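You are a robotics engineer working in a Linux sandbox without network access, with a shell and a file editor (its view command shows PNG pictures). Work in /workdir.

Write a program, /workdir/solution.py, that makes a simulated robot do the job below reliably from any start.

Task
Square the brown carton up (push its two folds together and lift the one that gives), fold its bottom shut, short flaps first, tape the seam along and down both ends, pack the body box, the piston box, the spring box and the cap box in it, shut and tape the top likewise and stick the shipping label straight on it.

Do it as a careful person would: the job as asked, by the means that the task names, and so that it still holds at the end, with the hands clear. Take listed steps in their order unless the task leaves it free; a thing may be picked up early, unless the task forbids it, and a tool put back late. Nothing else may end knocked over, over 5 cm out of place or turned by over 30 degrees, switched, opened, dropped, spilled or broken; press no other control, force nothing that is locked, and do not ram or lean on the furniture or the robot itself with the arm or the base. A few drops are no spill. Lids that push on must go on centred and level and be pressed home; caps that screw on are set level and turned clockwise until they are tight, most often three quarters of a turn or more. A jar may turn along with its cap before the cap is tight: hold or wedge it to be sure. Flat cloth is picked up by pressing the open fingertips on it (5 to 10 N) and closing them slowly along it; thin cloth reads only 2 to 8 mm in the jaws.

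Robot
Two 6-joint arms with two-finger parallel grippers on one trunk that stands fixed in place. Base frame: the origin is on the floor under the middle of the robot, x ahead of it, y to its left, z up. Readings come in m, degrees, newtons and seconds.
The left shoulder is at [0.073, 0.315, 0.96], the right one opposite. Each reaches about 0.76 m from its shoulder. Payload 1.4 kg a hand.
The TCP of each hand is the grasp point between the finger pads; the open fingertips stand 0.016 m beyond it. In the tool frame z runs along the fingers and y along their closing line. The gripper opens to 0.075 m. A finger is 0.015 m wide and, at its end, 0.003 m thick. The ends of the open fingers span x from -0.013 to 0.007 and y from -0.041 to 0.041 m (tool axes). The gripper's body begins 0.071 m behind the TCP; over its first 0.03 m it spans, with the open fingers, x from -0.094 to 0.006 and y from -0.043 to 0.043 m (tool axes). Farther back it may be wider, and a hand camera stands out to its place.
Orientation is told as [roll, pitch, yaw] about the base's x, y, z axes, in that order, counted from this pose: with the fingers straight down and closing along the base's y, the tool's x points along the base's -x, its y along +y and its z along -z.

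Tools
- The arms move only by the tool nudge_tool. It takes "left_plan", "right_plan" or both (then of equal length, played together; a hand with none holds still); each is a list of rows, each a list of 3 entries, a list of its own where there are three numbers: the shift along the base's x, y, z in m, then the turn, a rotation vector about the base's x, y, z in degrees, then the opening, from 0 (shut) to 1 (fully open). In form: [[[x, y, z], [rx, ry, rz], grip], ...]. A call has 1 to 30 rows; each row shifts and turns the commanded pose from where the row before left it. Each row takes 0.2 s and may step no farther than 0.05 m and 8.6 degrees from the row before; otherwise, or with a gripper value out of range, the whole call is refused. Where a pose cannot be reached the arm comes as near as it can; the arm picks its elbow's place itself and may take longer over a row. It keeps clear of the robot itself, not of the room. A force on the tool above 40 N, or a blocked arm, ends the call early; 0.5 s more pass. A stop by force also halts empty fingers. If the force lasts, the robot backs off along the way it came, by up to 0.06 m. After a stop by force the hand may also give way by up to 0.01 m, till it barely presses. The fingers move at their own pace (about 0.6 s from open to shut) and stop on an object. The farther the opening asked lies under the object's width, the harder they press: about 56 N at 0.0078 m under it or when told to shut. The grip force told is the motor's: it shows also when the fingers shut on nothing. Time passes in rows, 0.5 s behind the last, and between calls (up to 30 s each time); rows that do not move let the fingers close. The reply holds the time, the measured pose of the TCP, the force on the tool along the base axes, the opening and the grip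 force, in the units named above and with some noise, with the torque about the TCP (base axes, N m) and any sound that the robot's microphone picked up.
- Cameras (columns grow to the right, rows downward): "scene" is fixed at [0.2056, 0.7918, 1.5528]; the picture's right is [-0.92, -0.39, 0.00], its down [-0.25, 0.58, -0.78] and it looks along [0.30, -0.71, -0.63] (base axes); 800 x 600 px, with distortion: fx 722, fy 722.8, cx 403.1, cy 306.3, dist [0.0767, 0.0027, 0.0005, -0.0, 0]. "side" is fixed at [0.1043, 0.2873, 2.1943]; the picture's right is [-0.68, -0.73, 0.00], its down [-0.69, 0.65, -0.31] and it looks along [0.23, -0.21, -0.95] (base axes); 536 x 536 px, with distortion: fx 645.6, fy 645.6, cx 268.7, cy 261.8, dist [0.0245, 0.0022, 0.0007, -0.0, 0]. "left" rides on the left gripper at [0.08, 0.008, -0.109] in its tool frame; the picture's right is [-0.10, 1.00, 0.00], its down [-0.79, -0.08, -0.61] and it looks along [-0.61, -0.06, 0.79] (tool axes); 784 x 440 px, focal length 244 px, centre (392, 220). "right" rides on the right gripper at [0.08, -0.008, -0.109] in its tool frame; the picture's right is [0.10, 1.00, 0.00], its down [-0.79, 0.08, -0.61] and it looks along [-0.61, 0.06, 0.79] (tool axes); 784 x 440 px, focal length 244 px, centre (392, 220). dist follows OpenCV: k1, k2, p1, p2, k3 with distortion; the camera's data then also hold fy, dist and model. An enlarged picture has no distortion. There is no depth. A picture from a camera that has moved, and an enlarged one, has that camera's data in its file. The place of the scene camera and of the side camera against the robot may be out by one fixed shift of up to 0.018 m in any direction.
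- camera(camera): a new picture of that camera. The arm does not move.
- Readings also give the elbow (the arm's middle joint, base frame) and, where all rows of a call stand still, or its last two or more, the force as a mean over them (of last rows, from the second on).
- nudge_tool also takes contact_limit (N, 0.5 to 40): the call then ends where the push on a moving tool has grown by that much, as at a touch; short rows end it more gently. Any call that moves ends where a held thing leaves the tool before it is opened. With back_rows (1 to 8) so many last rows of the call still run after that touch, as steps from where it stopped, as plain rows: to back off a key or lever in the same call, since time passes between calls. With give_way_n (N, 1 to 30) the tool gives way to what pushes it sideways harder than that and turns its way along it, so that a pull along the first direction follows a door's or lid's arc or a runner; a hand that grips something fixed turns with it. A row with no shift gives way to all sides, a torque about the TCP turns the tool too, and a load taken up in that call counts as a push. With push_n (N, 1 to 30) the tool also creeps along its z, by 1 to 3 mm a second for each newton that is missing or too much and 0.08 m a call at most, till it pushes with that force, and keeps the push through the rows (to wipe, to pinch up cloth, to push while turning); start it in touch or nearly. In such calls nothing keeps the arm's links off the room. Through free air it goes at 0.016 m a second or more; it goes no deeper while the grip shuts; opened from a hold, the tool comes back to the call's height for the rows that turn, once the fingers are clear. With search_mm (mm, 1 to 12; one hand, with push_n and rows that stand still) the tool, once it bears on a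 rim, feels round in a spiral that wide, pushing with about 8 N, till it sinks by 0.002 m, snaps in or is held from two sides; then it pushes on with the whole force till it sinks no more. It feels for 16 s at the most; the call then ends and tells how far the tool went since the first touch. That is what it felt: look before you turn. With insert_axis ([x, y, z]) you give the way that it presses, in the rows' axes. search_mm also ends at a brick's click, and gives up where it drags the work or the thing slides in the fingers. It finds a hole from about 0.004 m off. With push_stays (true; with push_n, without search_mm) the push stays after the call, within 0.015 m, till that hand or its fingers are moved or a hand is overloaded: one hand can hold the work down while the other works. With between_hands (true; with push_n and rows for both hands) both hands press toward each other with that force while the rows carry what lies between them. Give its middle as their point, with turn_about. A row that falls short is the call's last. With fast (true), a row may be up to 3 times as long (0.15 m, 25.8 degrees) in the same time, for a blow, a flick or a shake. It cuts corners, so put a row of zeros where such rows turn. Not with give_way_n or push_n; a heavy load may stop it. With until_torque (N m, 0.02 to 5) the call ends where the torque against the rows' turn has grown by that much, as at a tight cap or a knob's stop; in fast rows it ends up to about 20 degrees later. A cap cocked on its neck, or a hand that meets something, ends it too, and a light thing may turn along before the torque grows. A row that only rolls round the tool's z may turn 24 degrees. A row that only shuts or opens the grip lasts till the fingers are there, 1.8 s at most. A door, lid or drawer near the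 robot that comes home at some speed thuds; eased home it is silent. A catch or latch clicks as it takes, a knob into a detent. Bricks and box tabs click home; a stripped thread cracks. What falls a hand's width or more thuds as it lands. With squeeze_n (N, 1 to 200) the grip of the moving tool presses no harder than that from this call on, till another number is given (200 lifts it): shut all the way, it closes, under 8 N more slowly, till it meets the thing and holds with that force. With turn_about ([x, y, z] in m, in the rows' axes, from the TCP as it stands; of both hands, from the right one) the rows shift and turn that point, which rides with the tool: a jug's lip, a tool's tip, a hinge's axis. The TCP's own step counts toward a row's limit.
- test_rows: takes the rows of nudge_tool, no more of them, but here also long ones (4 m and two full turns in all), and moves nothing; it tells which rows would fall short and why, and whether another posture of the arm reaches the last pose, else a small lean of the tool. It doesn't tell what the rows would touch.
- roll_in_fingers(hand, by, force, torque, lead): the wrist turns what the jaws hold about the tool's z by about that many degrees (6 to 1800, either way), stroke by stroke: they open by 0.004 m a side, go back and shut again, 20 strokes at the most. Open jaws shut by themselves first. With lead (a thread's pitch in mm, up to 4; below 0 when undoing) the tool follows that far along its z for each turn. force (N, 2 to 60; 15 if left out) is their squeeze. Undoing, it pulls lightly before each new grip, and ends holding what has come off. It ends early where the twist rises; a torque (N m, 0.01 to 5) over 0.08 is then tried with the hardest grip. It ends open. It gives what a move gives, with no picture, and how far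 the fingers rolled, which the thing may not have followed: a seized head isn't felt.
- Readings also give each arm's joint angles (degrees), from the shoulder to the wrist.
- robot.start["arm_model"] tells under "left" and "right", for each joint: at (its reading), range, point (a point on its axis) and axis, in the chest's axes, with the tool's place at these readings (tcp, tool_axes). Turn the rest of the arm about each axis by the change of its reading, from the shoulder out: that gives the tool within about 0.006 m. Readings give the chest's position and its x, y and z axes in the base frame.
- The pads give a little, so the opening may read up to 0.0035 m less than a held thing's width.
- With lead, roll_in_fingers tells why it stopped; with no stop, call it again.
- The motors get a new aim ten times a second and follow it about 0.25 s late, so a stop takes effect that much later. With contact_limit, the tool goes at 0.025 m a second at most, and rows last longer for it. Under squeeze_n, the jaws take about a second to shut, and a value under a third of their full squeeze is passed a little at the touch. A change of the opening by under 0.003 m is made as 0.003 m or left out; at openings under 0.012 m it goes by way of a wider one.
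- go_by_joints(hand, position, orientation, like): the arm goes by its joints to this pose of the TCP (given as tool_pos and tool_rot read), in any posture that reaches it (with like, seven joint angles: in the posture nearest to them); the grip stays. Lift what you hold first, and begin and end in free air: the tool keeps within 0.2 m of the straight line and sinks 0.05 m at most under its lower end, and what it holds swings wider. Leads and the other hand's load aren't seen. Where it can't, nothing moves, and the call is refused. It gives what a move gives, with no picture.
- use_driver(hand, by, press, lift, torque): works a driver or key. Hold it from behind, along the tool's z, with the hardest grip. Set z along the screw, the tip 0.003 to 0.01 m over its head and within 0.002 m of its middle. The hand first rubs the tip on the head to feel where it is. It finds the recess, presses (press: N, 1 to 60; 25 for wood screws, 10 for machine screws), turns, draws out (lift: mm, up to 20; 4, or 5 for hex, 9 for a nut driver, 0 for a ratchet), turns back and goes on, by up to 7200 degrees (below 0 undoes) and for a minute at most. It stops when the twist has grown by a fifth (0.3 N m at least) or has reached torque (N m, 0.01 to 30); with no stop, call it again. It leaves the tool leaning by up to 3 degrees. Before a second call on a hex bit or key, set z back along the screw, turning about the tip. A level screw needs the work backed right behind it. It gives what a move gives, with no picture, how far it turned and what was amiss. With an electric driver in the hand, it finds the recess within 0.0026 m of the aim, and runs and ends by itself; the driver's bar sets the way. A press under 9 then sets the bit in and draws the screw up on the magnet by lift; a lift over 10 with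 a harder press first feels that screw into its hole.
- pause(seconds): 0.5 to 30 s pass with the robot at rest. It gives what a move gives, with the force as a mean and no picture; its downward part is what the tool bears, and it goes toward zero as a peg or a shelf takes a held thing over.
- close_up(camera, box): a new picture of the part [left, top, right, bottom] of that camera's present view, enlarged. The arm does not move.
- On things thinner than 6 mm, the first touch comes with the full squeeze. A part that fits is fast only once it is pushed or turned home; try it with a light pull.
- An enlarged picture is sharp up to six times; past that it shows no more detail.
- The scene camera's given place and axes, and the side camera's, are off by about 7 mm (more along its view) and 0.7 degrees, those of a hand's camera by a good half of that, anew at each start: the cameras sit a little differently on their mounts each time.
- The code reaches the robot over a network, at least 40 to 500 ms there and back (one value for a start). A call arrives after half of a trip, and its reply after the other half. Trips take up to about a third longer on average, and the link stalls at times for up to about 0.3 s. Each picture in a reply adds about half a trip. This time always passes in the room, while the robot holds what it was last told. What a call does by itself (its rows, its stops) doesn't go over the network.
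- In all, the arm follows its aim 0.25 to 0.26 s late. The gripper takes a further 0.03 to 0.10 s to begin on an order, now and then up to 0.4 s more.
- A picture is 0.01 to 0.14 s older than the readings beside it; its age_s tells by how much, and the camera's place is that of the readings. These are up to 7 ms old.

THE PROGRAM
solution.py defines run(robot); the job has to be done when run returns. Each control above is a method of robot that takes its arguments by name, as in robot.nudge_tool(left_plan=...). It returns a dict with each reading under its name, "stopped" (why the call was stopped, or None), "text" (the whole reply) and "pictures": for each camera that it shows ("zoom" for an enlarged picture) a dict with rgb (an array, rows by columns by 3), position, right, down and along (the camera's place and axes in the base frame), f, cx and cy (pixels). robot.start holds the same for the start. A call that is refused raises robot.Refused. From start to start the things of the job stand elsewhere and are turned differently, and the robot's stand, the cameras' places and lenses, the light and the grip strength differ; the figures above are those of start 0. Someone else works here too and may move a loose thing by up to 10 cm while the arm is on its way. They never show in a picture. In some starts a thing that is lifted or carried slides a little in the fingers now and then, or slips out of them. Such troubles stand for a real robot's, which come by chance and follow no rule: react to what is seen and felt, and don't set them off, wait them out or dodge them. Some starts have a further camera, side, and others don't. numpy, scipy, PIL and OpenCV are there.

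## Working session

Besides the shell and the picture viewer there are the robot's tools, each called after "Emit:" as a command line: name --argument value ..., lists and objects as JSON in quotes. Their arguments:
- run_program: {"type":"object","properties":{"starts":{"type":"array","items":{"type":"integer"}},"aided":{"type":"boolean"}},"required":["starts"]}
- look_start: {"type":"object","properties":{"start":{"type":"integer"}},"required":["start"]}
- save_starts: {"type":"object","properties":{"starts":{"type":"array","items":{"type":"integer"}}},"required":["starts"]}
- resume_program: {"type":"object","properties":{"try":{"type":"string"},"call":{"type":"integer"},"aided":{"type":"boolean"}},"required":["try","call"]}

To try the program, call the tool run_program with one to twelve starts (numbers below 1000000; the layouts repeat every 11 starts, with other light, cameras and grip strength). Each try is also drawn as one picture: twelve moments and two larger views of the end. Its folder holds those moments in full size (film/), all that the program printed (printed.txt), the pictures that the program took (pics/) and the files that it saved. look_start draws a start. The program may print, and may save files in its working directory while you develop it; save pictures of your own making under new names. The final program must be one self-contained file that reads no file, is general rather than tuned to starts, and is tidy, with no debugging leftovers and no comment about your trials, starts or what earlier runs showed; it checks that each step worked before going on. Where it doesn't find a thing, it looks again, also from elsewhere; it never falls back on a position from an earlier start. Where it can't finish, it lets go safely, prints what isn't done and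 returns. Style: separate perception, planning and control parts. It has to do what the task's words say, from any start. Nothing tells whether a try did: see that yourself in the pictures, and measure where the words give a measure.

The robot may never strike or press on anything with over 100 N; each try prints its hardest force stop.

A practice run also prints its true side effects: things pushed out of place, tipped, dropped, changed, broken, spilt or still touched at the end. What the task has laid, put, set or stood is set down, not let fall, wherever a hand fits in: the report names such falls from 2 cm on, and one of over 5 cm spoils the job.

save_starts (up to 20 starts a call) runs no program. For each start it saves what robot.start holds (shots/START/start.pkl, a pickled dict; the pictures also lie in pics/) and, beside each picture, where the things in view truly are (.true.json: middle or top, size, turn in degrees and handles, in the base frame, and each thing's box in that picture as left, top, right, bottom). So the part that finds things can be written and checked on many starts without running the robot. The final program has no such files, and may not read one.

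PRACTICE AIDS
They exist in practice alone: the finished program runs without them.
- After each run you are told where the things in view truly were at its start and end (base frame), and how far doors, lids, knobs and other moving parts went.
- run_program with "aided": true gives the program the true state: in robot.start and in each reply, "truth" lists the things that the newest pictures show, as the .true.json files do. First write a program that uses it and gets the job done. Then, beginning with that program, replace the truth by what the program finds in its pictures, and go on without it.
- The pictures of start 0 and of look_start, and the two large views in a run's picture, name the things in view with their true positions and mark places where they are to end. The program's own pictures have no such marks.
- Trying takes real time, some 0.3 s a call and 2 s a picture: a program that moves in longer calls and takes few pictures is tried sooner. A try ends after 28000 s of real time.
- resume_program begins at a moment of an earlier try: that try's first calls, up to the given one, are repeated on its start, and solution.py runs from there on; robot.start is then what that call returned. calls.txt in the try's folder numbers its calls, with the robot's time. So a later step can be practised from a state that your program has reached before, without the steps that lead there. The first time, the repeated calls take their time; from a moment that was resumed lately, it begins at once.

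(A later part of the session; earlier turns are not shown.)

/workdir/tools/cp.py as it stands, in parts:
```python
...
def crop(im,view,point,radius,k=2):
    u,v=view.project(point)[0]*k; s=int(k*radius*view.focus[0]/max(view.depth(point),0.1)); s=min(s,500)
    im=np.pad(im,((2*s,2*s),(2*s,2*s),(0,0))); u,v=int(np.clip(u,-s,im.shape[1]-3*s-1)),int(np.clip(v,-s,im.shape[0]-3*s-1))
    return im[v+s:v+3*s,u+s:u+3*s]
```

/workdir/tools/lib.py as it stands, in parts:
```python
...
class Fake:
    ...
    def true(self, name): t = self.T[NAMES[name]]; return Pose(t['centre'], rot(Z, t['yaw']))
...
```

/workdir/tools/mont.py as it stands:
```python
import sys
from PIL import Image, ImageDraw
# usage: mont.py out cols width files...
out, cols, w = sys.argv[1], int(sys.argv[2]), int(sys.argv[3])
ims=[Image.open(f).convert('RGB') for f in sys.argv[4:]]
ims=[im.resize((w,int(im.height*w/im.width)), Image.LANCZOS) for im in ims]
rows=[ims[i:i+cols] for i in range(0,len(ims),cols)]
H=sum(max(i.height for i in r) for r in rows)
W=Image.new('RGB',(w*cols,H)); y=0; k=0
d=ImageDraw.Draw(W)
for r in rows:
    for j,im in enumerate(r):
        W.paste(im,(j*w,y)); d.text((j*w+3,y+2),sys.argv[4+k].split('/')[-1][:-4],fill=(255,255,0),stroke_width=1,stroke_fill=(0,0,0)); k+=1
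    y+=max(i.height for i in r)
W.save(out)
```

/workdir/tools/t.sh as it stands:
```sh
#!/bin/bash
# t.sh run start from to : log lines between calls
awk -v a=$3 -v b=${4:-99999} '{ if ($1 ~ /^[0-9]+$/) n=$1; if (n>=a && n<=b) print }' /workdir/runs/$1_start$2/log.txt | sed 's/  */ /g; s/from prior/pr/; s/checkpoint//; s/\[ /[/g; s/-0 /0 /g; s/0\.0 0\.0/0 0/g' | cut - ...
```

View /workdir/runs/069_start43/film.png

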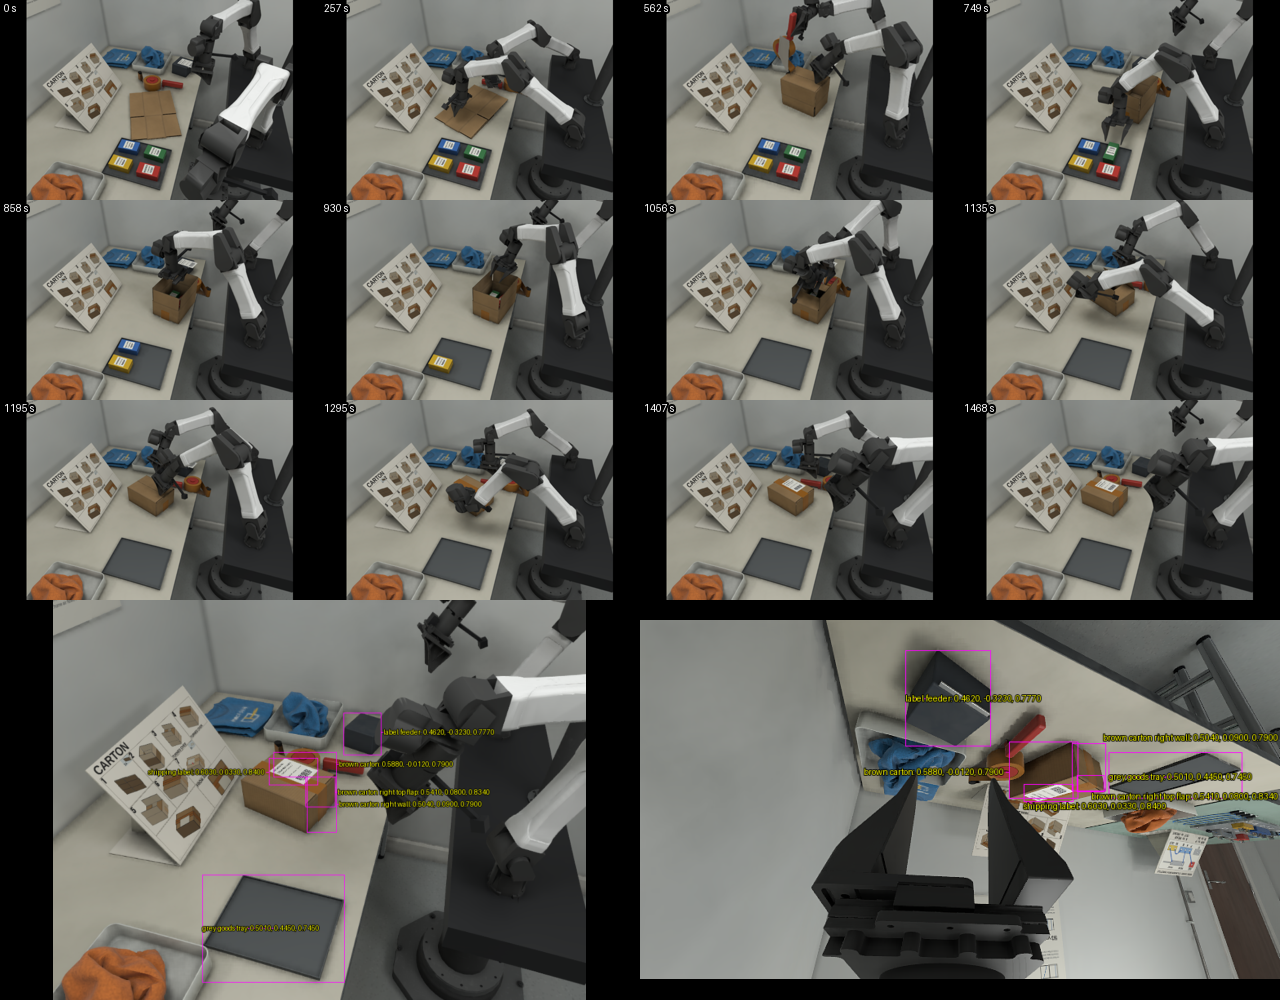

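```bash
cd /workdir && export CUT=210; tools/t.sh 069 39 156 163 | grep -v see; tools/t.sh 069 35 158 161| grep -v see; tools/t.sh 069 37 539 542| grep -v see; echo; for s in 36 38 42; do tools/t.sh 069 $s $([ $s = 36 ] && echo 848 || ([ $s = 38 ] && echo 865 || echo 821)) | cut -c1-150; done; sed -n 775,830p src/plan.py
```

```text
156 move t354 L 379 159 824 e 3 1 2/0 0 0 F 0 0 0 w0 | R 477 -32 957 e 0 0 -2/0 0 0 F -1 1 0 w75
==  square call 160
 cpu 13.663
 plan flap carry [0.025 -51.767 0.034 0.011 -0.009 0.034 -0.741] (0, 'right', 'back', 1) -0.218
 plan flap carry [0.028 -35.636 0.034 -0.007 0.01 0.036 -0.159 -0.03 -0.042 -7.047] (0, 'right', 'back', 1) 0.111
 plan flap carry [-0.001 -14.517 0.033 -0.017 -0.001 0. -1.098 -0.03 -0.022 -12. ] (0, 'right', 'left', -1) -1.097
161 go t393 L 300 361 1027 e 0 1 -3/0 0 0 F 0 0 -1 w0 | R 379 129 893 e 2 4 -3/0 2 0 F 1 -2 1 w75
 ! 161 ["right hand out of reach, approached as far as the arm can: row 30 (row 30: the arm would meet the robot's body; short by 0.005 m and 2.0 degrees)"]
!! RETRY 161 bring an arm was stopped on its way
162 move t395 L 302 362 1025 e 1 1 -2/0 1 0 F 0 0 -2 w0 | R 379 129 893 e 0 0 0/0 0 0 F 0 1 1 w75
 ! 162 ["right hand out of reach, approached as far as the arm can: row 1 (row 1: the arm would meet the robot's body; short by 0.009 m and 1.0 degrees)"]
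163 move t396 L 301 362 1027 e 1 0 0/0 0 0 F 2 0 1 w0 | R 379 129 893 e 0 0 0/0 0 0 F 0 0 -1 w75
 ! 163 ["right hand out of reach, approached as far as the arm can: row 1 (row 1: the arm would meet the robot's body; short by 0.008 m and 1.0 degrees)"]
160 go t329 L 300 361 1032 e 0 1 2/0 -1 0 F 1 0 0 w0 | R 366 90 901 e 1 1 3/-1 0 0 F 0 0 1 w75
 ! 160 ["right hand out of reach, approached as far as the arm can: row 19 (row 19: the arm would meet the robot's body; short by 0.008 m and 0.0 degrees)"]
!! RETRY 160 bring an arm was stopped on its way
161 move t329 L 298 360 1037 e -2 -1 5/0 -1 0 F 1 -1 -2 w0 | R 366 90 899 e 0 -1 -2/0 0 0 F 1 0 1 w75
 ! 161 ["right hand out of reach, approached as far as the arm can: row 1 (row 1: the arm would meet the robot's body; short by 0.008 m and 1.0 degrees)"]
541 approach t1106 L 603 17 1192 e 115 -56 259/-49 -14 -9 F -1 -1 0 w74 | R 413 -292 902 e -8 -199 -30/-62 53 0 F 1 -1 0 w75
 ! 541 ['left hand out of reach, approached as far as the arm can: row 2 (row 2: the arm is stretched; short by 0.02 m and 3.0 degrees)']
!! RETRY 541 <lambda> an arm was stopped on its way
542 move t1108 L 602 14 1194 e -2 -3 1/0 0 0 F -1 0 0 w74 | R 413 -291 901 e 0 1 -0/0 0 0 F 0 -1 -1 w75

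849 go t1487 L 295 357 1032 e -5 -3 2/0 0 0 F 1 0 0 w0 | R 354 -326 849 e 1 3 3/0 0 0 F 0 0 0 w53
850 move t1488 R 354 -326 849 e 1 3 4/0 0 0 F 0 1 0 w26
 see 854 label 0.78 (siscleri) at [0.427 -0.336 0.815] h-98 pr [1. 1.] 0.1 tilt 0 ERR -0.5 -1.8 0.5 | 0 0 -0.8
 label goal [0.543 0.027 0.844] -109.077
855 move t1493 R 367 -329 820 e -12 2 2/0 0 0 F -1 0 -1 w26
 !! STOP 855 stopped in row 8 (right hand): the force on the tool passed its limit at 40 N (the readings are from after the ['stopped in row 8 (right 
!! FAILED 855 an arm was stopped
866 go t1723 L 301 362 1028 e 1 2 -2/0 0 0 F 0 0 1 w0 | R 360 -338 847 e 5 0 2/0 -1 0 F 1 0 0 w53
867 move t1725 R 360 -338 847 e 5 0 2/0 -1 0 F 1 0 0 w26
 see 871 label 0.90 (siscleri) at [0.426 -0.356 0.815] h-106 pr [0. 1.] 0.3 tilt 0 ERR -0.9 -3.4 0.5 | 0 0 0.0
 label goal [0.562 0.009 0.844] -112.012
872 move t1730 R 372 -342 821 e -7 2 3/0 0 0 F -1 1 0 w26
 !! STOP 872 stopped in row 7 (right hand): the force on the tool passed its limit at 40 N (the readings are from after the ['stopped in row 7 (right 
!! FAILED 872 an arm was stopped
822 go t1205 L 305 359 1030 e 5 -1 0/0 0 0 F 0 0 0 w0 | R 351 -458 848 e -1 0 0/1 0 0 F -1 0 1 w53
823 move t1207 R 351 -457 846 e -1 1 -2/1 1 1 F 0 0 0 w26
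 see 827 label 0.84 (siscleri) at [0.426 -0.48 0.815] h-107 pr [0. -1.] 0.4 tilt 0 ERR -0.7 -0.9 0.5 | 0 0 0.1
 label goal [0.578 0.026 0.844] -113.518
828 move t1210 R 374 -466 819 e -2 0 -2/1 0 0 F -1 -1 0 w26
829 move t1210 R 379 -468 824 e 4 -2 3/-1 0 0 F 0 0 -2 w26
830 move t1211 R 376 -468 821 e 0 -2 0/0 0 0 F 1 -1 1 w26
831 move t1212 R 375 -466 819 e -1 0 -1/0 0 0 F -1 0 0 w26
832 move t1215 R 381 -468 847 e 1 0 2/0 0 0 F 0 0 -1 w26
833 move t1216 R 378 -458 844 e 3 8 5/3 0 1 F 0 1 2 w0
 !! STOP 833 stopped in row 2 (right hand): the force on the tool passed its limit at 40 N (the readings are from after the ['stopped in row 2 (right 
!! FAILED 833 an arm was stopped
            marks += [ease(room, plan.rub(x, y, 0.01)) for x in (-0.025, 0.025) for y in (-0.05, 0.05)]
            return blend(marks + [0.8]) - 0.01 * (sum(plan.pitches) + abs(plan.skew))

        options = [(kind, *best(lambda *values: score(*kind, *values), cls.BOUNDS, 12, 1)) for kind in itertools.product((1, -1), repeat=2)]
        kind, values, mark = max(options, key=lambda option: option[2])
        log('   plan label', kind, values.round(1), mark + 0.01 * sum(values[:2]))  #DEV
        return cls(world.label, top, *kind, *values)


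CAMERA_AXES = np.array([[0, 1, 0], [-0.79, 0, -0.61], [-0.61, 0, 0.79]]).T
CAMERA = {hand: Pose((0.08, 0.008 * side, -0.109), rot(Z, 5.7 * side) @ axes_zx(CAMERA_AXES[:, 2], Y)) for hand, side in SIDE.items()}


def plan_look(room, hand, target, eye, shape=OPEN_HAND):
    """A free pose from which the hand's camera, near the place `eye`, has the target in the open part of its picture."""
    def pose(x, y, z, *turns):
        return touching(eye + (x, y, z), natural(hand, eye, *turns), CAMERA[hand].p)

    def score(*values):
        right, down, along = (pose(*values) * CAMERA[hand]).inv() * target
        off = math.hypot(math.atan2(right, along) / 2, math.atan2(down, along) + 0.36)
        return blend([ease(room, **{hand: pose(*values)}, shapes={hand: shape}, fingers=room), 0.6]) - 3 * off ** 2 - 6 * np.linalg.norm(values[:3])

    values, mark = best(score, [(-0.1, 0.1)] * 3 + [(-30, 80)] + NATURAL[1:], 20, 2, 0.2)
    log('   plan look', values.round(2), mark)  #DEV
    return pose(*values)


def plan_survey(world, hand, start, count=10):
    """Poses, as unlike each other as can be, from which the hand's camera has several things in view."""
    room, chance = world.room(), np.random.default_rng(0)
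    other = arm_spheres(OTHER[hand], inverse(OTHER[hand], REST[OTHER[hand]])[0], OPEN_HAND)
    marks = np.vstack([world.carton * BLANK_RIM[::8, :3], *(pose.p for pose in world.goods.values()), world.gun * ROLL, world.gun * HANDLE, world.label.p])
    options = []
    for _ in range(4000):
        point = chance.uniform((0.28, -0.2, 0.82), (0.62, 0.4, 1.04)) * (1, SIDE[hand], 1)
        pose = Pose(point, natural(hand, point, *chance.uniform(*np.transpose(NATURAL))))
        q, margin = inverse(hand, pose)
        right, down, along = ((pose * CAMERA[hand]).inv() * marks).T
        seen = (along < 0.5) & (np.abs(right) < 1.45 * along) & (down > -0.8 * along) & (down < np.maximum(0, 1.5 * np.abs(right) - 0.9 * along))
        if margin > 8 and seen.sum() >= 6:
            spheres = arm_spheres(hand, q, OPEN_HAND)
            if min(room.gap(spheres[7:]), clearance(spheres, other) - 0.02) > 0.045:
                options.append(q)
    options, chosen = np.array(options), [start]
    for _ in range(count):
        chosen.append(options[np.linalg.norm((options[:, None] - chosen) * (1.5, 2, 1.5, 1, 1.2, 0.8), axis=2).min(axis=1).argmax()])
    way, left = chosen[:1], chosen[1:]
    while left:
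        way.append(left.pop(np.argmin([np.abs(q - way[-1]).max() for q in left])))
    log('   plan survey', hand, len(options))  #DEV
    return [forward(hand, q) for q in way[1:]]
```

```bash
cd /workdir && sed -n 84,190p src/space.py; sed -n 60,120p src/model.py
```

```text
def ease(room, left=None, right=None, shapes=None, fingers=None, apart=0.035):
    """How freely the arms stand at these poses: 1 is ample, 0 is just enough.

    The fingers, which are meant to touch the work, are only kept clear of the room `fingers`."""
    marks, arms = [], []
    for hand, pose in (('left', left), ('right', right)):
        if pose is not None:
            q, margin = inverse(hand, pose)
            spheres = arm_spheres(hand, q, (shapes or {}).get(hand, SHUT_HAND))
            marks += [(margin - 4) / 14, (room.gap(spheres[7:FINGERS.start]) - 0.005) / 0.025,
                      (room.gap(spheres[KNUCKLES]) + 0.001) / 0.008]
            if len(spheres) > FINGERS.stop and fingers is not None:
                marks.append((fingers.gap(spheres[FINGERS.stop:]) - 0.005) / 0.02)
            if fingers is not None:
                marks.append(fingers.gap(spheres[FINGERS]) / 0.015)
            spheres[FINGERS, 3] -= 0.008
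            arms.append(spheres)
    if len(arms) == 2:
        marks.append((clearance(*arms) - apart) / 0.04)
    return blend(marks)


def blend(marks):
    """One mark for many: a little under the least of them."""
    marks = np.asarray(marks, float)
    return marks.min() - math.log(np.exp(8 * (marks.min() - marks)).sum()) / 8


def best(score, bounds, rounds=30, tries=2, enough=0.8, near=None):
    """The parameters within the bounds that score highest, by an evolution strategy, and their score. It can start near a guess."""
    low, high = np.array(bounds, float).T
    chance, count = np.random.default_rng(0), 12 + 3 * len(low)
    weights = np.log(count // 3 + 0.5) - np.log(np.arange(count // 3) + 1)
    weights /= weights.sum()
    top, top_mark = None, -np.inf
    for _ in range(tries):
        middle, spread = (np.full(len(low), 0.5), np.eye(len(low)) * 0.09) if near is None else ((near - low) / (high - low), np.eye(len(low)) * 0.03)
        for k in range(rounds):
            trials = middle + chance.normal(size=(count * (1 if k else 3), len(low))) @ np.linalg.cholesky(spread).T
            trials = np.clip(trials, 0, 1)
            marks = np.array([score(*(low + trial * (high - low))) for trial in trials])
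            order = np.argsort(-marks)[:len(weights)]
            if marks[order[0]] > top_mark:
                top, top_mark = trials[order[0]], marks[order[0]]
            steps = trials[order] - middle
            middle, spread = middle + weights @ steps, 0.65 * spread + 0.35 * (steps.T * weights) @ steps
            if k > 4 and marks[order[0]] - marks[order[-1]] < 0.015:
                break
        if top_mark > enough:
            break
    return low + top * (high - low), top_mark


def standing_off(room, hand, pose, shift, shape=SHUT_HAND):
    """A free pose for the hand, as near as may be to this pose shifted."""
    def score(*values):
        free = ease(room, **{hand: nudged(pose.shifted(shift), values)}, shapes={hand: shape}, fingers=room)
        return blend([free, 0.5]) - 15 * np.linalg.norm(values[:3]) - 0.02 * np.linalg.norm(values[3:])

    values, mark = best(score, [(-0.025, 0.025)] * 3 + [(-15, 15)] * 3, 10, 1)
    return nudged(pose.shifted(shift), values if mark > score(*[0] * 6) else [0] * 6)


def sweep(stations, step=7.0):
    """Joint angles along straight lines between these, no farther apart than the step."""
    out = [stations[0]]
    for a, b in zip(stations, stations[1:]):
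        n = max(1, math.ceil(np.abs((b - a) * (1.5, 1.5, 1.3, 1, 1, 0.7)).max() / step))
        out += [a + (b - a) * (i + 1) / n for i in range(n)]
    return out


def route(hand, start, goal, room, shape, other):
    """Joint angles for a way through free air past the room and the other arm's spheres, and its least gap."""
    def gap(q):
        spheres = arm_spheres(hand, q, shape)
        return min(room.gap(spheres[7:]), clearance(spheres, other) - 0.025)

    ends = [inverse(hand, pose)[0] for pose in (start, goal)]
    slack = [max(0.0, 0.025 - gap(q)) for q in ends]

    def least(stations):
        way = sweep(stations)
        spare = [max(s * max(0.0, 1 - np.abs(q - end).max() / 14) for s, end in zip(slack, ends)) for q in way]
        return min(gap(q) + s for q, s in zip(way, spare))

    def detour(*p):
        vias = [inverse(hand, Pose(pose.p + p[i:i + 3], pose.toward(far, p[i + 3]).R))
                for pose, far, i in ((start, goal, 0), (goal, start, 4))]
        return [ends[0], vias[0][0], vias[1][0], ends[1]], min(vias[0][1], vias[1][1])

    def score(*p):
        stations, margin = detour(*p)
        if margin < -10:
            return margin / 14 - 5
        return blend([(margin - 4) / 8, least(stations) / 0.02, 1.4]) - 5e-4 * np.abs(np.diff(stations, axis=0)).sum()

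    stations = ends
    if least(stations) < 0.02:
        values, _ = best(score, [(-0.14, 0.1), (-0.16, 0.16), (-0.02, 0.2), (0, 0.5)] * 2, 8, 2, 0.4)
        if detour(*values)[1] > 2:
            stations = max(stations, detour(*values)[0], key=least)
    return sweep(stations), least(stations)
LOOKS['tray'] = [(Box(Pose(), TRAY_HALF), 'dark')]
LOOKS['label'] = [(Box(Pose((0, 0.03, -0.038)), FEEDER_HALF - (0.001, 0.005, 0)), 'dark'), (Box(Pose(), LABEL_HALF), 'white')]
LOOKS['gun'] = ([(box, 'brown') for box in disc(ROLL, 0.0535, 0.025)] + [(box, 'red') for box in disc(ROLL + 0.025 * Z, 0.035, 0.001)]
                + [(Box(Pose(HANDLE), (0.064, 0.0096, 0.015)), 'red'), (Box(Pose((0.112, -0.032, 0), rot(Z, -35)), (0.04, 0.012, 0.025)), None)])
HEIGHTS = {'carton': CARD / 2, 'tray': TRAY_HALF[2], 'label': 0.0755, 'gun': GUN_HEIGHT, **dict.fromkeys(GOODS, 0.005 + GOODS_HALF[2])}


def looks(name, pose, opening, flaps):
    if name == 'carton':
        return [(box, 'brown') for box in carton_boxes(pose, opening, flaps).values()]
    return [(box.moved(pose), colour) for box, colour in LOOKS[name]]


class World:
    """What is known of the things on the bench, and the room that they leave to the arms."""

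    def __init__(self):
        self.carton = self.gun = self.gun_home = self.label = self.tray = self.edge = None
        self.goods, self.opening, self.flaps = {}, 2.0, {}

    def things(self):
        things = {'carton': self.carton, 'gun': self.gun, 'label': self.label, 'tray': self.tray, **self.goods}
        return {name: pose for name, pose in things.items() if pose is not None}

    def note(self, name, pose):
        if name in GOODS:
            self.goods[name] = pose
        else:
            setattr(self, name, pose)

    def looks(self, name, pose):
        return looks(name, pose, self.opening, self.flaps)

    def standing(self):
        return abs(self.carton.R[2, 1]) > 0.7

    def holds(self, name):
        """Whether this box lies in the carton."""
        x, _, z = self.carton.inv() * self.goods[name].p
        return abs(x) < LENGTH / 2 and 0 < z < WIDTH

    def slack(self):
        """By how many degrees the carton's opening may change unnoticed."""
        return 0.2 if self.flaps.get(('front', -1), 0) > 70 else 3.0 if self.standing() else 10.0

    def fixtures(self):
        """What stays in place, with the board behind the bench's working part and the basket and the wall to its right."""
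        (x, y, _), feeder = self.tray.p, self.label
        board = Box(Pose((x + 0.25, y - 0.30, TABLE_Z), rot(Y, 25)) * Pose((0.05, 0, 0.18)), (0.05, 0.26, 0.19))
        basket = Box(Pose((x + 0.215, y - 0.795, TABLE_Z)), (0.125, 0.15, 0.08))
        wall = Box(Pose((0.5, feeder.p[1] - 0.42, 1.0)), (1, 0.2, 1))
        return TRUNK + [board, basket, wall, Box(self.tray, TRAY_HALF), Box(feeder * Pose((0, 0.013, -0.0375)), FEEDER_HALF + (0, 0.013, 0))]

    def clutter(self, gun=True):
        return self.fixtures() + [Box(pose, GOODS_HALF) for pose in self.goods.values()] + (gun_boxes(self.gun) if gun and self.gun else [])

    def carton_boxes(self):
        return list(carton_boxes(self.carton, self.opening, self.flaps).values())

    def room(self, gun=True):
        return Room([TABLE] + self.clutter(gun) + self.carton_boxes())
```

```bash
cd /workdir && grep -h 'plan label' runs/069_start{36,38,42,43}/log.txt runs/066*/log.txt; python3 - <<'EOF'
from PIL import Image
import glob
ims=[]
for s in (36,38,42):
    im=Image.open(f'/workdir/runs/069_start{s}/film.png'); W,H=im.size
    ims.append(im.crop((0,600,W,H)))
out=Image.new('RGB',(1280,1200))
for i,im in enumerate(ims): out.paste(im,(0,400*i))
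out.save('/workdir/tmp/m.png')
EOF
sed -n 1,58p src/space.py; grep -n 'FEEDER_HALF\|LABEL_HALF' src/model.py | head -3
```

```text
   plan label (1, -1) [  53.1   30.    25.    34.4  -34.  -110. ] 0.251
   plan label (1, -1) [ 53.8  32.4  25.   72.7 -55.    4.8] 0.239
   plan label (1, -1) [ 35.   30.7  25.   72.8 -55.    8. ] -0.19
   plan label (1, 1) [ 39.2  30.   25.   37.1 -23.7 -86.2] -0.413
   plan label (1, -1) [  51.6   30.    25.    35.7  -32.5 -103.4] 0.153


# ---------------------------------------------------------------------------
# Planning: room for the arms
# ---------------------------------------------------------------------------

TABLE_Z = 0.74
FULL_OPENING = 0.075
FINGERTIP = vec(0, 0, 0.016)

# Spheres (x, y, z in the tool's axes, radius) that stand for one shut finger and for the rest of the hand.
FINGER_SPHERES = np.array([
    [0.0005, 0.001, 0.010, 0.006], [-0.005, 0.001, -0.002, 0.010], [-0.007, 0.003, -0.023, 0.013], [-0.027, 0.003, -0.025, 0.010],
    [-0.008, 0.011, -0.052, 0.015], [-0.040, 0.010, -0.046, 0.014], [-0.063, 0.012, -0.056, 0.013], [-0.084, 0.013, -0.063, 0.012]])
PALM_SPHERES = np.array([
    [-0.012, 0.026, -0.078, 0.020], [-0.012, -0.026, -0.078, 0.020], [-0.076, 0.026, -0.078, 0.020],
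    [-0.076, -0.026, -0.078, 0.020], [-0.046, 0, -0.098, 0.042], [-0.044, 0, -0.135, 0.034],
    [0.010, 0, -0.123, 0.012], [0.048, 0, -0.123, 0.012], [0.087, 0, -0.121, 0.023]])
LINK_SHARES = np.array([(1 - s) * np.eye(4)[i] + s * np.eye(4)[i + 1]
                        for i, n in enumerate((5, 6, 2)) for s in np.linspace(0, 1, n + 1)[1:]])
LINKS = len(LINK_SHARES) + 1
FINGERS = slice(LINKS + len(PALM_SPHERES), LINKS + len(PALM_SPHERES) + 2 * len(FINGER_SPHERES))
KNUCKLES = FINGERS.start + np.flatnonzero(np.tile(FINGER_SPHERES[:, 2] < -0.02, 2))


class Box:
    """A block in the room: its middle and axes, and its half sizes."""

    def __init__(self, frame, half):
        self.frame, self.half = frame, np.array(half, float)

    def moved(self, pose):
        return Box(pose * self.frame, self.half)

    def corners(self):
        return self.frame * (self.half * np.array([(x, y, z) for x in (-1, 1) for y in (-1, 1) for z in (-1, 1)]))


class Room:
    """A set of blocks to keep clear of."""

    def __init__(self, boxes, base=None):
        parts = [np.array(part) for part in zip(*[([box.frame.p], box.frame.R, [box.half]) for box in boxes])]
        if base is not None:
            parts = [np.concatenate(pair) for pair in zip(parts, (base.middles, base.axes, base.halves))]
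        self.middles, self.axes, self.halves = parts

    def plus(self, boxes):
        return Room(boxes, self)

    def gap(self, spheres):
        """Least gap between the spheres and the blocks."""
        over = np.abs((spheres[:, :3] - self.middles) @ self.axes) - self.halves
        outside = np.sqrt((np.maximum(over, 0) ** 2).sum(axis=2)) + np.minimum(over.max(axis=2), 0)
        return (outside - spheres[:, 3]).min()


TABLE = Box(Pose((0.7, 0, TABLE_Z - 0.2)), (0.5, 1.2, 0.2))
40:FEEDER_HALF = vec(0.06, 0.059, 0.0375)
41:LABEL_HALF = vec(0.038, 0.057, 0.0003)
61:LOOKS['label'] = [(Box(Pose((0, 0.03, -0.038)), FEEDER_HALF - (0.001, 0.005, 0)), 'dark'), (Box(Pose(), LABEL_HALF), 'white')]
```

View /workdir/tmp/m.png

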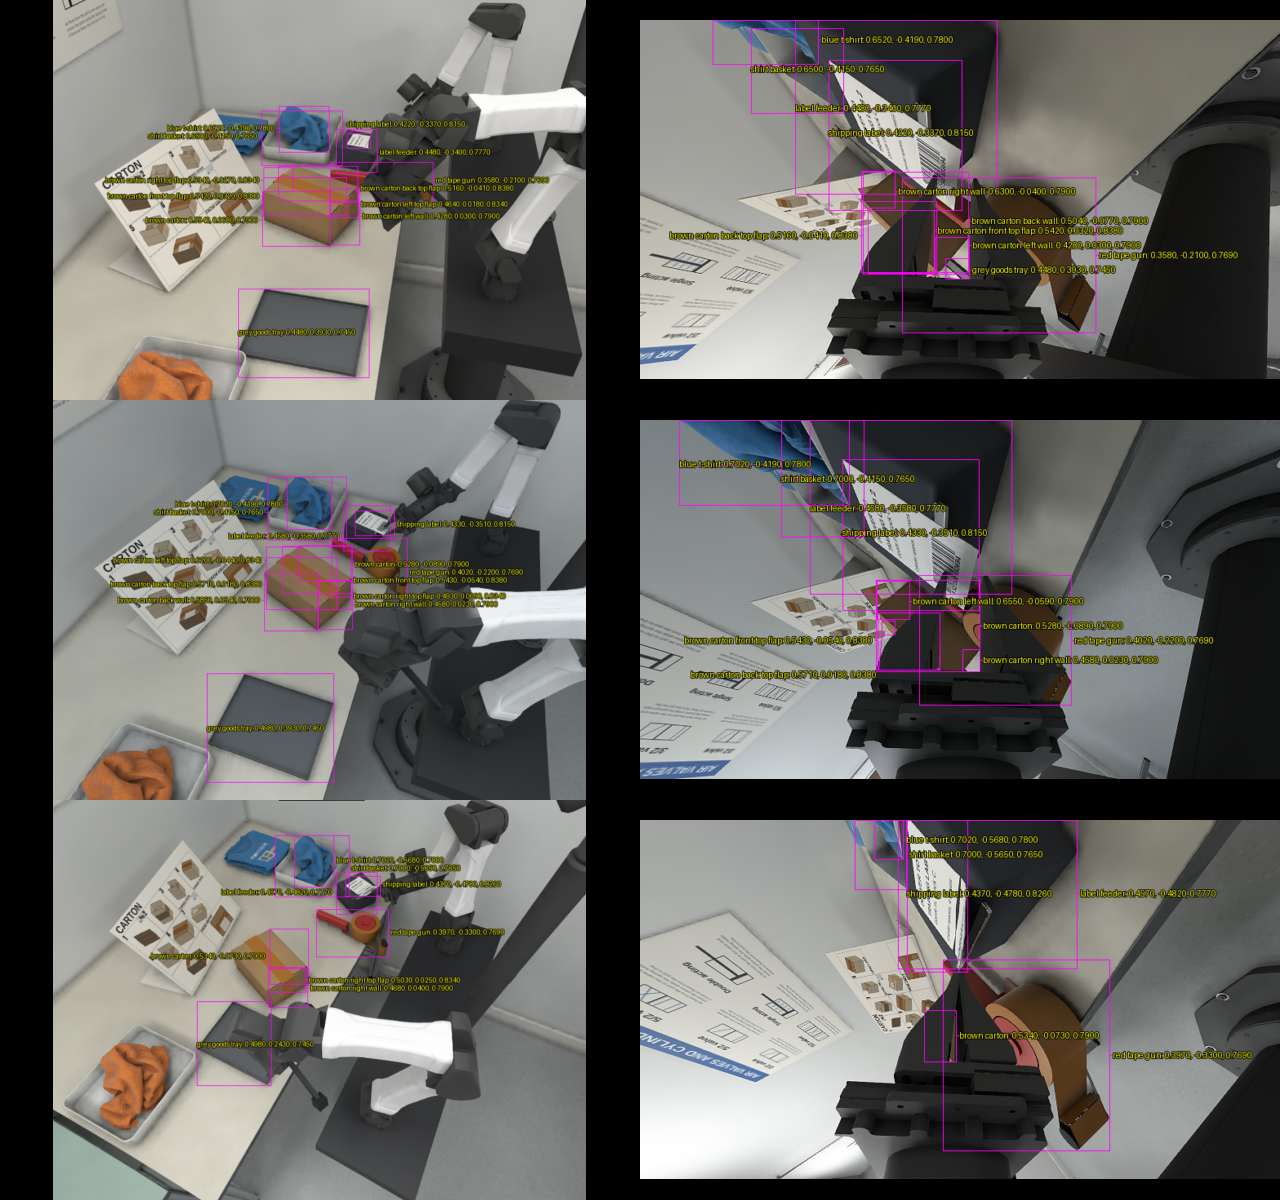

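```bash
cd /workdir && CUT=140 tools/t.sh 069 43 887 929 | grep -E 'see|!|lambda|put_gun|take_gun' ; sed -n 136,185p src/plan.py; grep -n -B1 -A12 '^NATURAL' src/plan.py; grep -n 'TRUNK' -A3 src/space.py | head; ls runs/057_start5/*.png runs/058_start5/*.png | head -20
```

```text
887 put_gun_ t1402 L 301 360 1033 e 1 0 3/0 0 0 F 1 -1 1 w0
888 <lambda> t1407 R 471 -130 844 e -2 2 -2/0 0 0 F -2 -1 0 w52
 see 892 gun 0.68 (siscleri) at [0.417 -0.15 0.769] h-179 pr [1. -0.] 0.8 tilt 0 ERR -1.2 -4.3 0.0 | 0 0 0.7
896 put_gun t1420 R 387 -54 852 e -1 5 -1/1 0 0 F 1 2 -4 w22
 see 906 gun 0.60/0.60/0.60/0.60 (siscleri) at [0.434 -0.085 0.769] h-44 pr [-7. -2.] 1.0 tilt 0 ERR 0.7 -2.5 0.0 | 0 0 0.2
908 <lambda> t1440 R 364 -45 841 e -4 1 -5/-1 0 0 F 1 1 -1 w53
 see 912 gun 0.62/0.62/0.62/0.62 (siscleri) at [0.435 -0.086 0.769] h-44 pr [1. -1.] 0.0 tilt 0 ERR 1.5 -3.6 0.0 | 0 0 0.2
917 put_gun t1453 R 509 -117 858 e 1 6 6/1 -1 0 F 0 0 -1 w22
 see 928 gun 0.72 (siscleri) at [0.59 -0.113 0.769] h0 pr [8. -9.] 0.7 tilt 0 ERR 1.7 -0.9 0.0 | 0 0 -0.2
929 <lambda> t1468 L 300 358 1030 e 0 -2 -0/0 0 0 F 0 0 -1 w0 | R 301 -357 1031 e 1 3 1/0 -1 0 F 1 0 2 w53

def plan_gun_stand(world):
    """Where the gun waits with its nose toward the robot, out of the way, and how the hand holds it for taping."""
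    home = world.gun_home.p

    def score(x, y, yaw, *grasp):
        gun = lying_gun(x, y, yaw)
        intrusion = max((gun * (HANDLE - (0.06, 0, 0)))[1] + 0.011, (gun * ROLL)[1] + 0.04) - home[1]
        return blend([gun_ease(world, gun, gun_grasp(1, *grasp)), 0.55]) - 10 * intrusion - 3 * (x - world.edge) + 0.02 * grasp[0]

    values, mark = best(score, [(world.edge + 0.05, world.edge + 0.15), (home[1] - 0.05, home[1] + 0.03), (155, 190)] + GUN_GRASPS[1])
    log('   plan stand', values, mark, gun_ease(world, lying_gun(*values[:3]), gun_grasp(1, *values[3:])), values[:2] - (world.edge, home[1]))  #DEV
    return lying_gun(*values[:3]), gun_grasp(1, *values[3:])


def plan_gun_turn(world, taping_grasp):
    """A place on the bench where the hand can hold the gun either way round, and the grasp that reaches its home."""
    height = 0.012 if world.opening < 10 else 0.0

    def score(x, y, yaw, *values):
        gun, grasp = lying_gun(x, y, yaw, height), gun_grasp(-1, *values)
        marks = [gun_ease(world, gun, grasp), gun_ease(world, gun, taping_grasp), gun_ease(world, world.gun_home, grasp)]
        if height:
            inside = (LENGTH + WIDTH) / 2 - 0.03, DEPTH / 2 + FLAP - 0.03
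            marks += list((inside - np.abs(world.carton.inv() * (gun * ROLL) - BLANK_MIDDLE)[:2]) / 0.03)
        return blend(marks)

    place = [(world.edge + 0.05, world.edge + 0.3), (world.gun_home.p[1] - 0.03, world.tray.p[1] - 0.15)]
    values, mark = max((best(score, place + [yaws] + GUN_GRASPS[-1], 20, 1) for yaws in ((60, 150), (-110, -15))), key=lambda option: option[1])
    log('   plan turn', values, mark)  #DEV
    return lying_gun(*values[:3], height), gun_grasp(-1, *values[3:])


OVERBENT = outline([box for name, box in carton_boxes(Pose(), 148, {}).items() if 'left' in name])


FLAP_GRIP = 0.55
FLAP_HAND = hand_spheres(FLAP_GRIP * FULL_OPENING)


def flap_grasp(flap, end, facing, along, slant, depth):
    """The tool that holds a flap by its faces, so far from its middle and so deep from its free edge."""
    return flap.frame * touching(vec(along, end * (FLAP / 2 - depth), 0), axes_zy(rot(Z, slant) @ (-end * Y), facing * Z))


def plan_blank(world):
    """Where the flat blank has to lie for both hands to get at it and open it; far enough out for a hand to take it by a flap afterwards."""
    clutter, room = Room(world.clutter()), Room([TABLE] + world.clutter())
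    now = world.carton * BLANK_MIDDLE

6-
7:NATURAL = [(-15, 80), (-55, 55), (-110, 110)]
8-
9-
10-def natural(hand, point, lean, swing, roll):
11-    """Tool axes at a place: leaning out along the arm, swung to its left, and rolled."""
12-    return rot(Z, heading(point - arm_base(hand))) @ rot(Y, -lean) @ rot(X, swing) @ TOOL_DOWN @ rot(Z, roll)
13-
14-
15-REST = {hand: Pose((0.3, 0.36 * side, 1.03), aim(-15 * side, 30)) for hand, side in SIDE.items()}
16-LOOKOUTS = [REST] + [{**REST, hand: Pose((0.33, 0.08 * side, 1.05), aim(-25 * side, 25))} for hand, side in SIDE.items()]
17-UNKNOWN_ROOM = Room(TRUNK + [Box(Pose((0.6, 0, TABLE_Z)), (0.4, 1.0, 0.12))])
18-
19-
59:TRUNK = [Box(Pose((0, 0, 0.70)), (0.13, 0.44, 0.225)), Box(Pose((-0.02, 0, 1.4)), (0.07, 0.07, 0.5))]
60-
61-
62-def hand_spheres(opening=0.0, held=None):
runs/057_start5/board.png
runs/057_start5/film.png
runs/057_start5/l0.png
runs/057_start5/l1.png
runs/057_start5/l2.png
runs/057_start5/l3.png
runs/057_start5/l4.png
runs/057_start5/l5.png
runs/057_start5/l6.png
runs/058_start5/b0.png
runs/058_start5/b1.png
runs/058_start5/b2.png
runs/058_start5/film.png
```

```bash
cd /workdir && python3 tools/mont.py tmp/m.png 3 520 runs/057_start5/l0.png runs/057_start5/l1.png runs/057_start5/l2.png runs/057_start5/l3.png runs/057_start5/l4.png runs/057_start5/l5.png; python3 - <<'EOF'
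import json,glob
for f in glob.glob('/workdir/shots/9/pics/*.true.json')[:4]:
    for t in json.load(open(f))['things']:
        if 'label' in t['name']: print({k:v for k,v in t.items() if k!='box'})
EOF
grep -n -A48 '^class Dragging' src/plan.py
```

```text
{'name': 'shipping label', 'centre': [0.425, -0.48, 0.815], 'size': [0.076, 0.114, 0.0], 'yaw': -107.0, 'tilt': 0, 'foot_top_z': [0.814, 0.816]}
{'name': 'shipping label', 'centre': [0.425, -0.48, 0.815], 'size': [0.076, 0.114, 0.0], 'yaw': -107.0, 'tilt': 0, 'foot_top_z': [0.814, 0.816]}
{'name': 'shipping label', 'centre': [0.425, -0.48, 0.815], 'size': [0.076, 0.114, 0.0], 'yaw': -107.0, 'tilt': 0, 'foot_top_z': [0.814, 0.816]}
{'name': 'shipping label', 'centre': [0.425, -0.48, 0.815], 'size': [0.076, 0.114, 0.0], 'yaw': -107.0, 'tilt': 0, 'foot_top_z': [0.814, 0.816]}
201:class Dragging:
202-    """Both hands press on the flat blank with their fingertips and slide it over the table."""
203-
204-    BOUNDS = [(-180, 180), (-0.1, 0.1), (-0.06, 0.06)] + 2 * NATURAL
205-    TOP = 0.010
206-
207-    def __init__(self, start, goal, bearing, x, y, *turns):
208-        self.start, self.goal = (pose * Pose(BLANK_MIDDLE) for pose in (start, goal))
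209-        self.spot = level(bearing) * (0.15, 0.10, 0)
210-        self.bulge, self.turns = vec(x, y, 0), {'left': turns[:3], 'right': turns[3:]}
211-
212-    def middle(self, share):
213-        return self.start.toward(self.goal, share).shifted(math.sin(math.pi * share) * self.bulge)
214-
215-    def hand(self, hand, share, off=0.0):
216-        point = self.middle(share) * (SIDE[hand] * self.spot)
217-        point[2] = TABLE_Z + self.TOP + off
218-        return pressing(point, natural(hand, point, *self.turns[hand]), -Z)
219-
220-    @classmethod
221-    def plan(cls, world, goal):
222-        clutter, room = Room(world.clutter()), Room([TABLE] + world.clutter())
223-        shares = np.linspace(0, 1, 3 + int(world.carton.gap(goal)[1] / 20))
224-        rim = BLANK_RIM - (*BLANK_MIDDLE, 0)
225-
226-        def score(*values):
227-            plan = cls(world.carton, goal, *values)
228-            hands = [[plan.hand(hand, share) for hand in SIDE] for share in shares]
229-            marks = [ease(room, *pair, fingers=clutter) for pair in hands] + [(pose.p[0] - world.edge - 0.01) / 0.02 for pair in hands for pose in pair]
230-            marks += [clutter.gap(placed(plan.middle(share), rim)) / 0.01 for share in np.linspace(0, 1, 2 * len(shares))[1:-1]]
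231-            lean = sum(math.hypot(*turns[:2]) for turns in plan.turns.values())
232-            return blend(marks + [1.0]) + 4 * np.linalg.norm(plan.spot) - 3 * np.abs(plan.bulge).sum() - 0.004 * lean
233-
234-        values, mark = best(score, cls.BOUNDS, enough=0.6)
235-        log('   plan drag', values.round(2), mark)  #DEV
236-        return cls(world.carton, goal, *values)
237-
238-
239-BODY_MIDDLE = vec(0, 0, (CARD + WIDTH) / 2)
240-
241-
242-def standing_pose(x, y, seam, end):
243-    """The pose of the square carton with this end (bottom -1, top 1) up, its left wall toward the heading `seam`."""
244-    axes = axes_zx(cross(-level(seam), end * Z), -level(seam))
245-    return Pose((x, y, TABLE_Z + DEPTH / 2 + (CARD if end > 0 else FLAP)), axes) * Pose(-BODY_MIDDLE)
246-
247-
248-def rim_of(carton):
249-    """Axes in the middle of the standing carton's upper rim, x along the seam toward the left wall, z up; and which end is up."""
```

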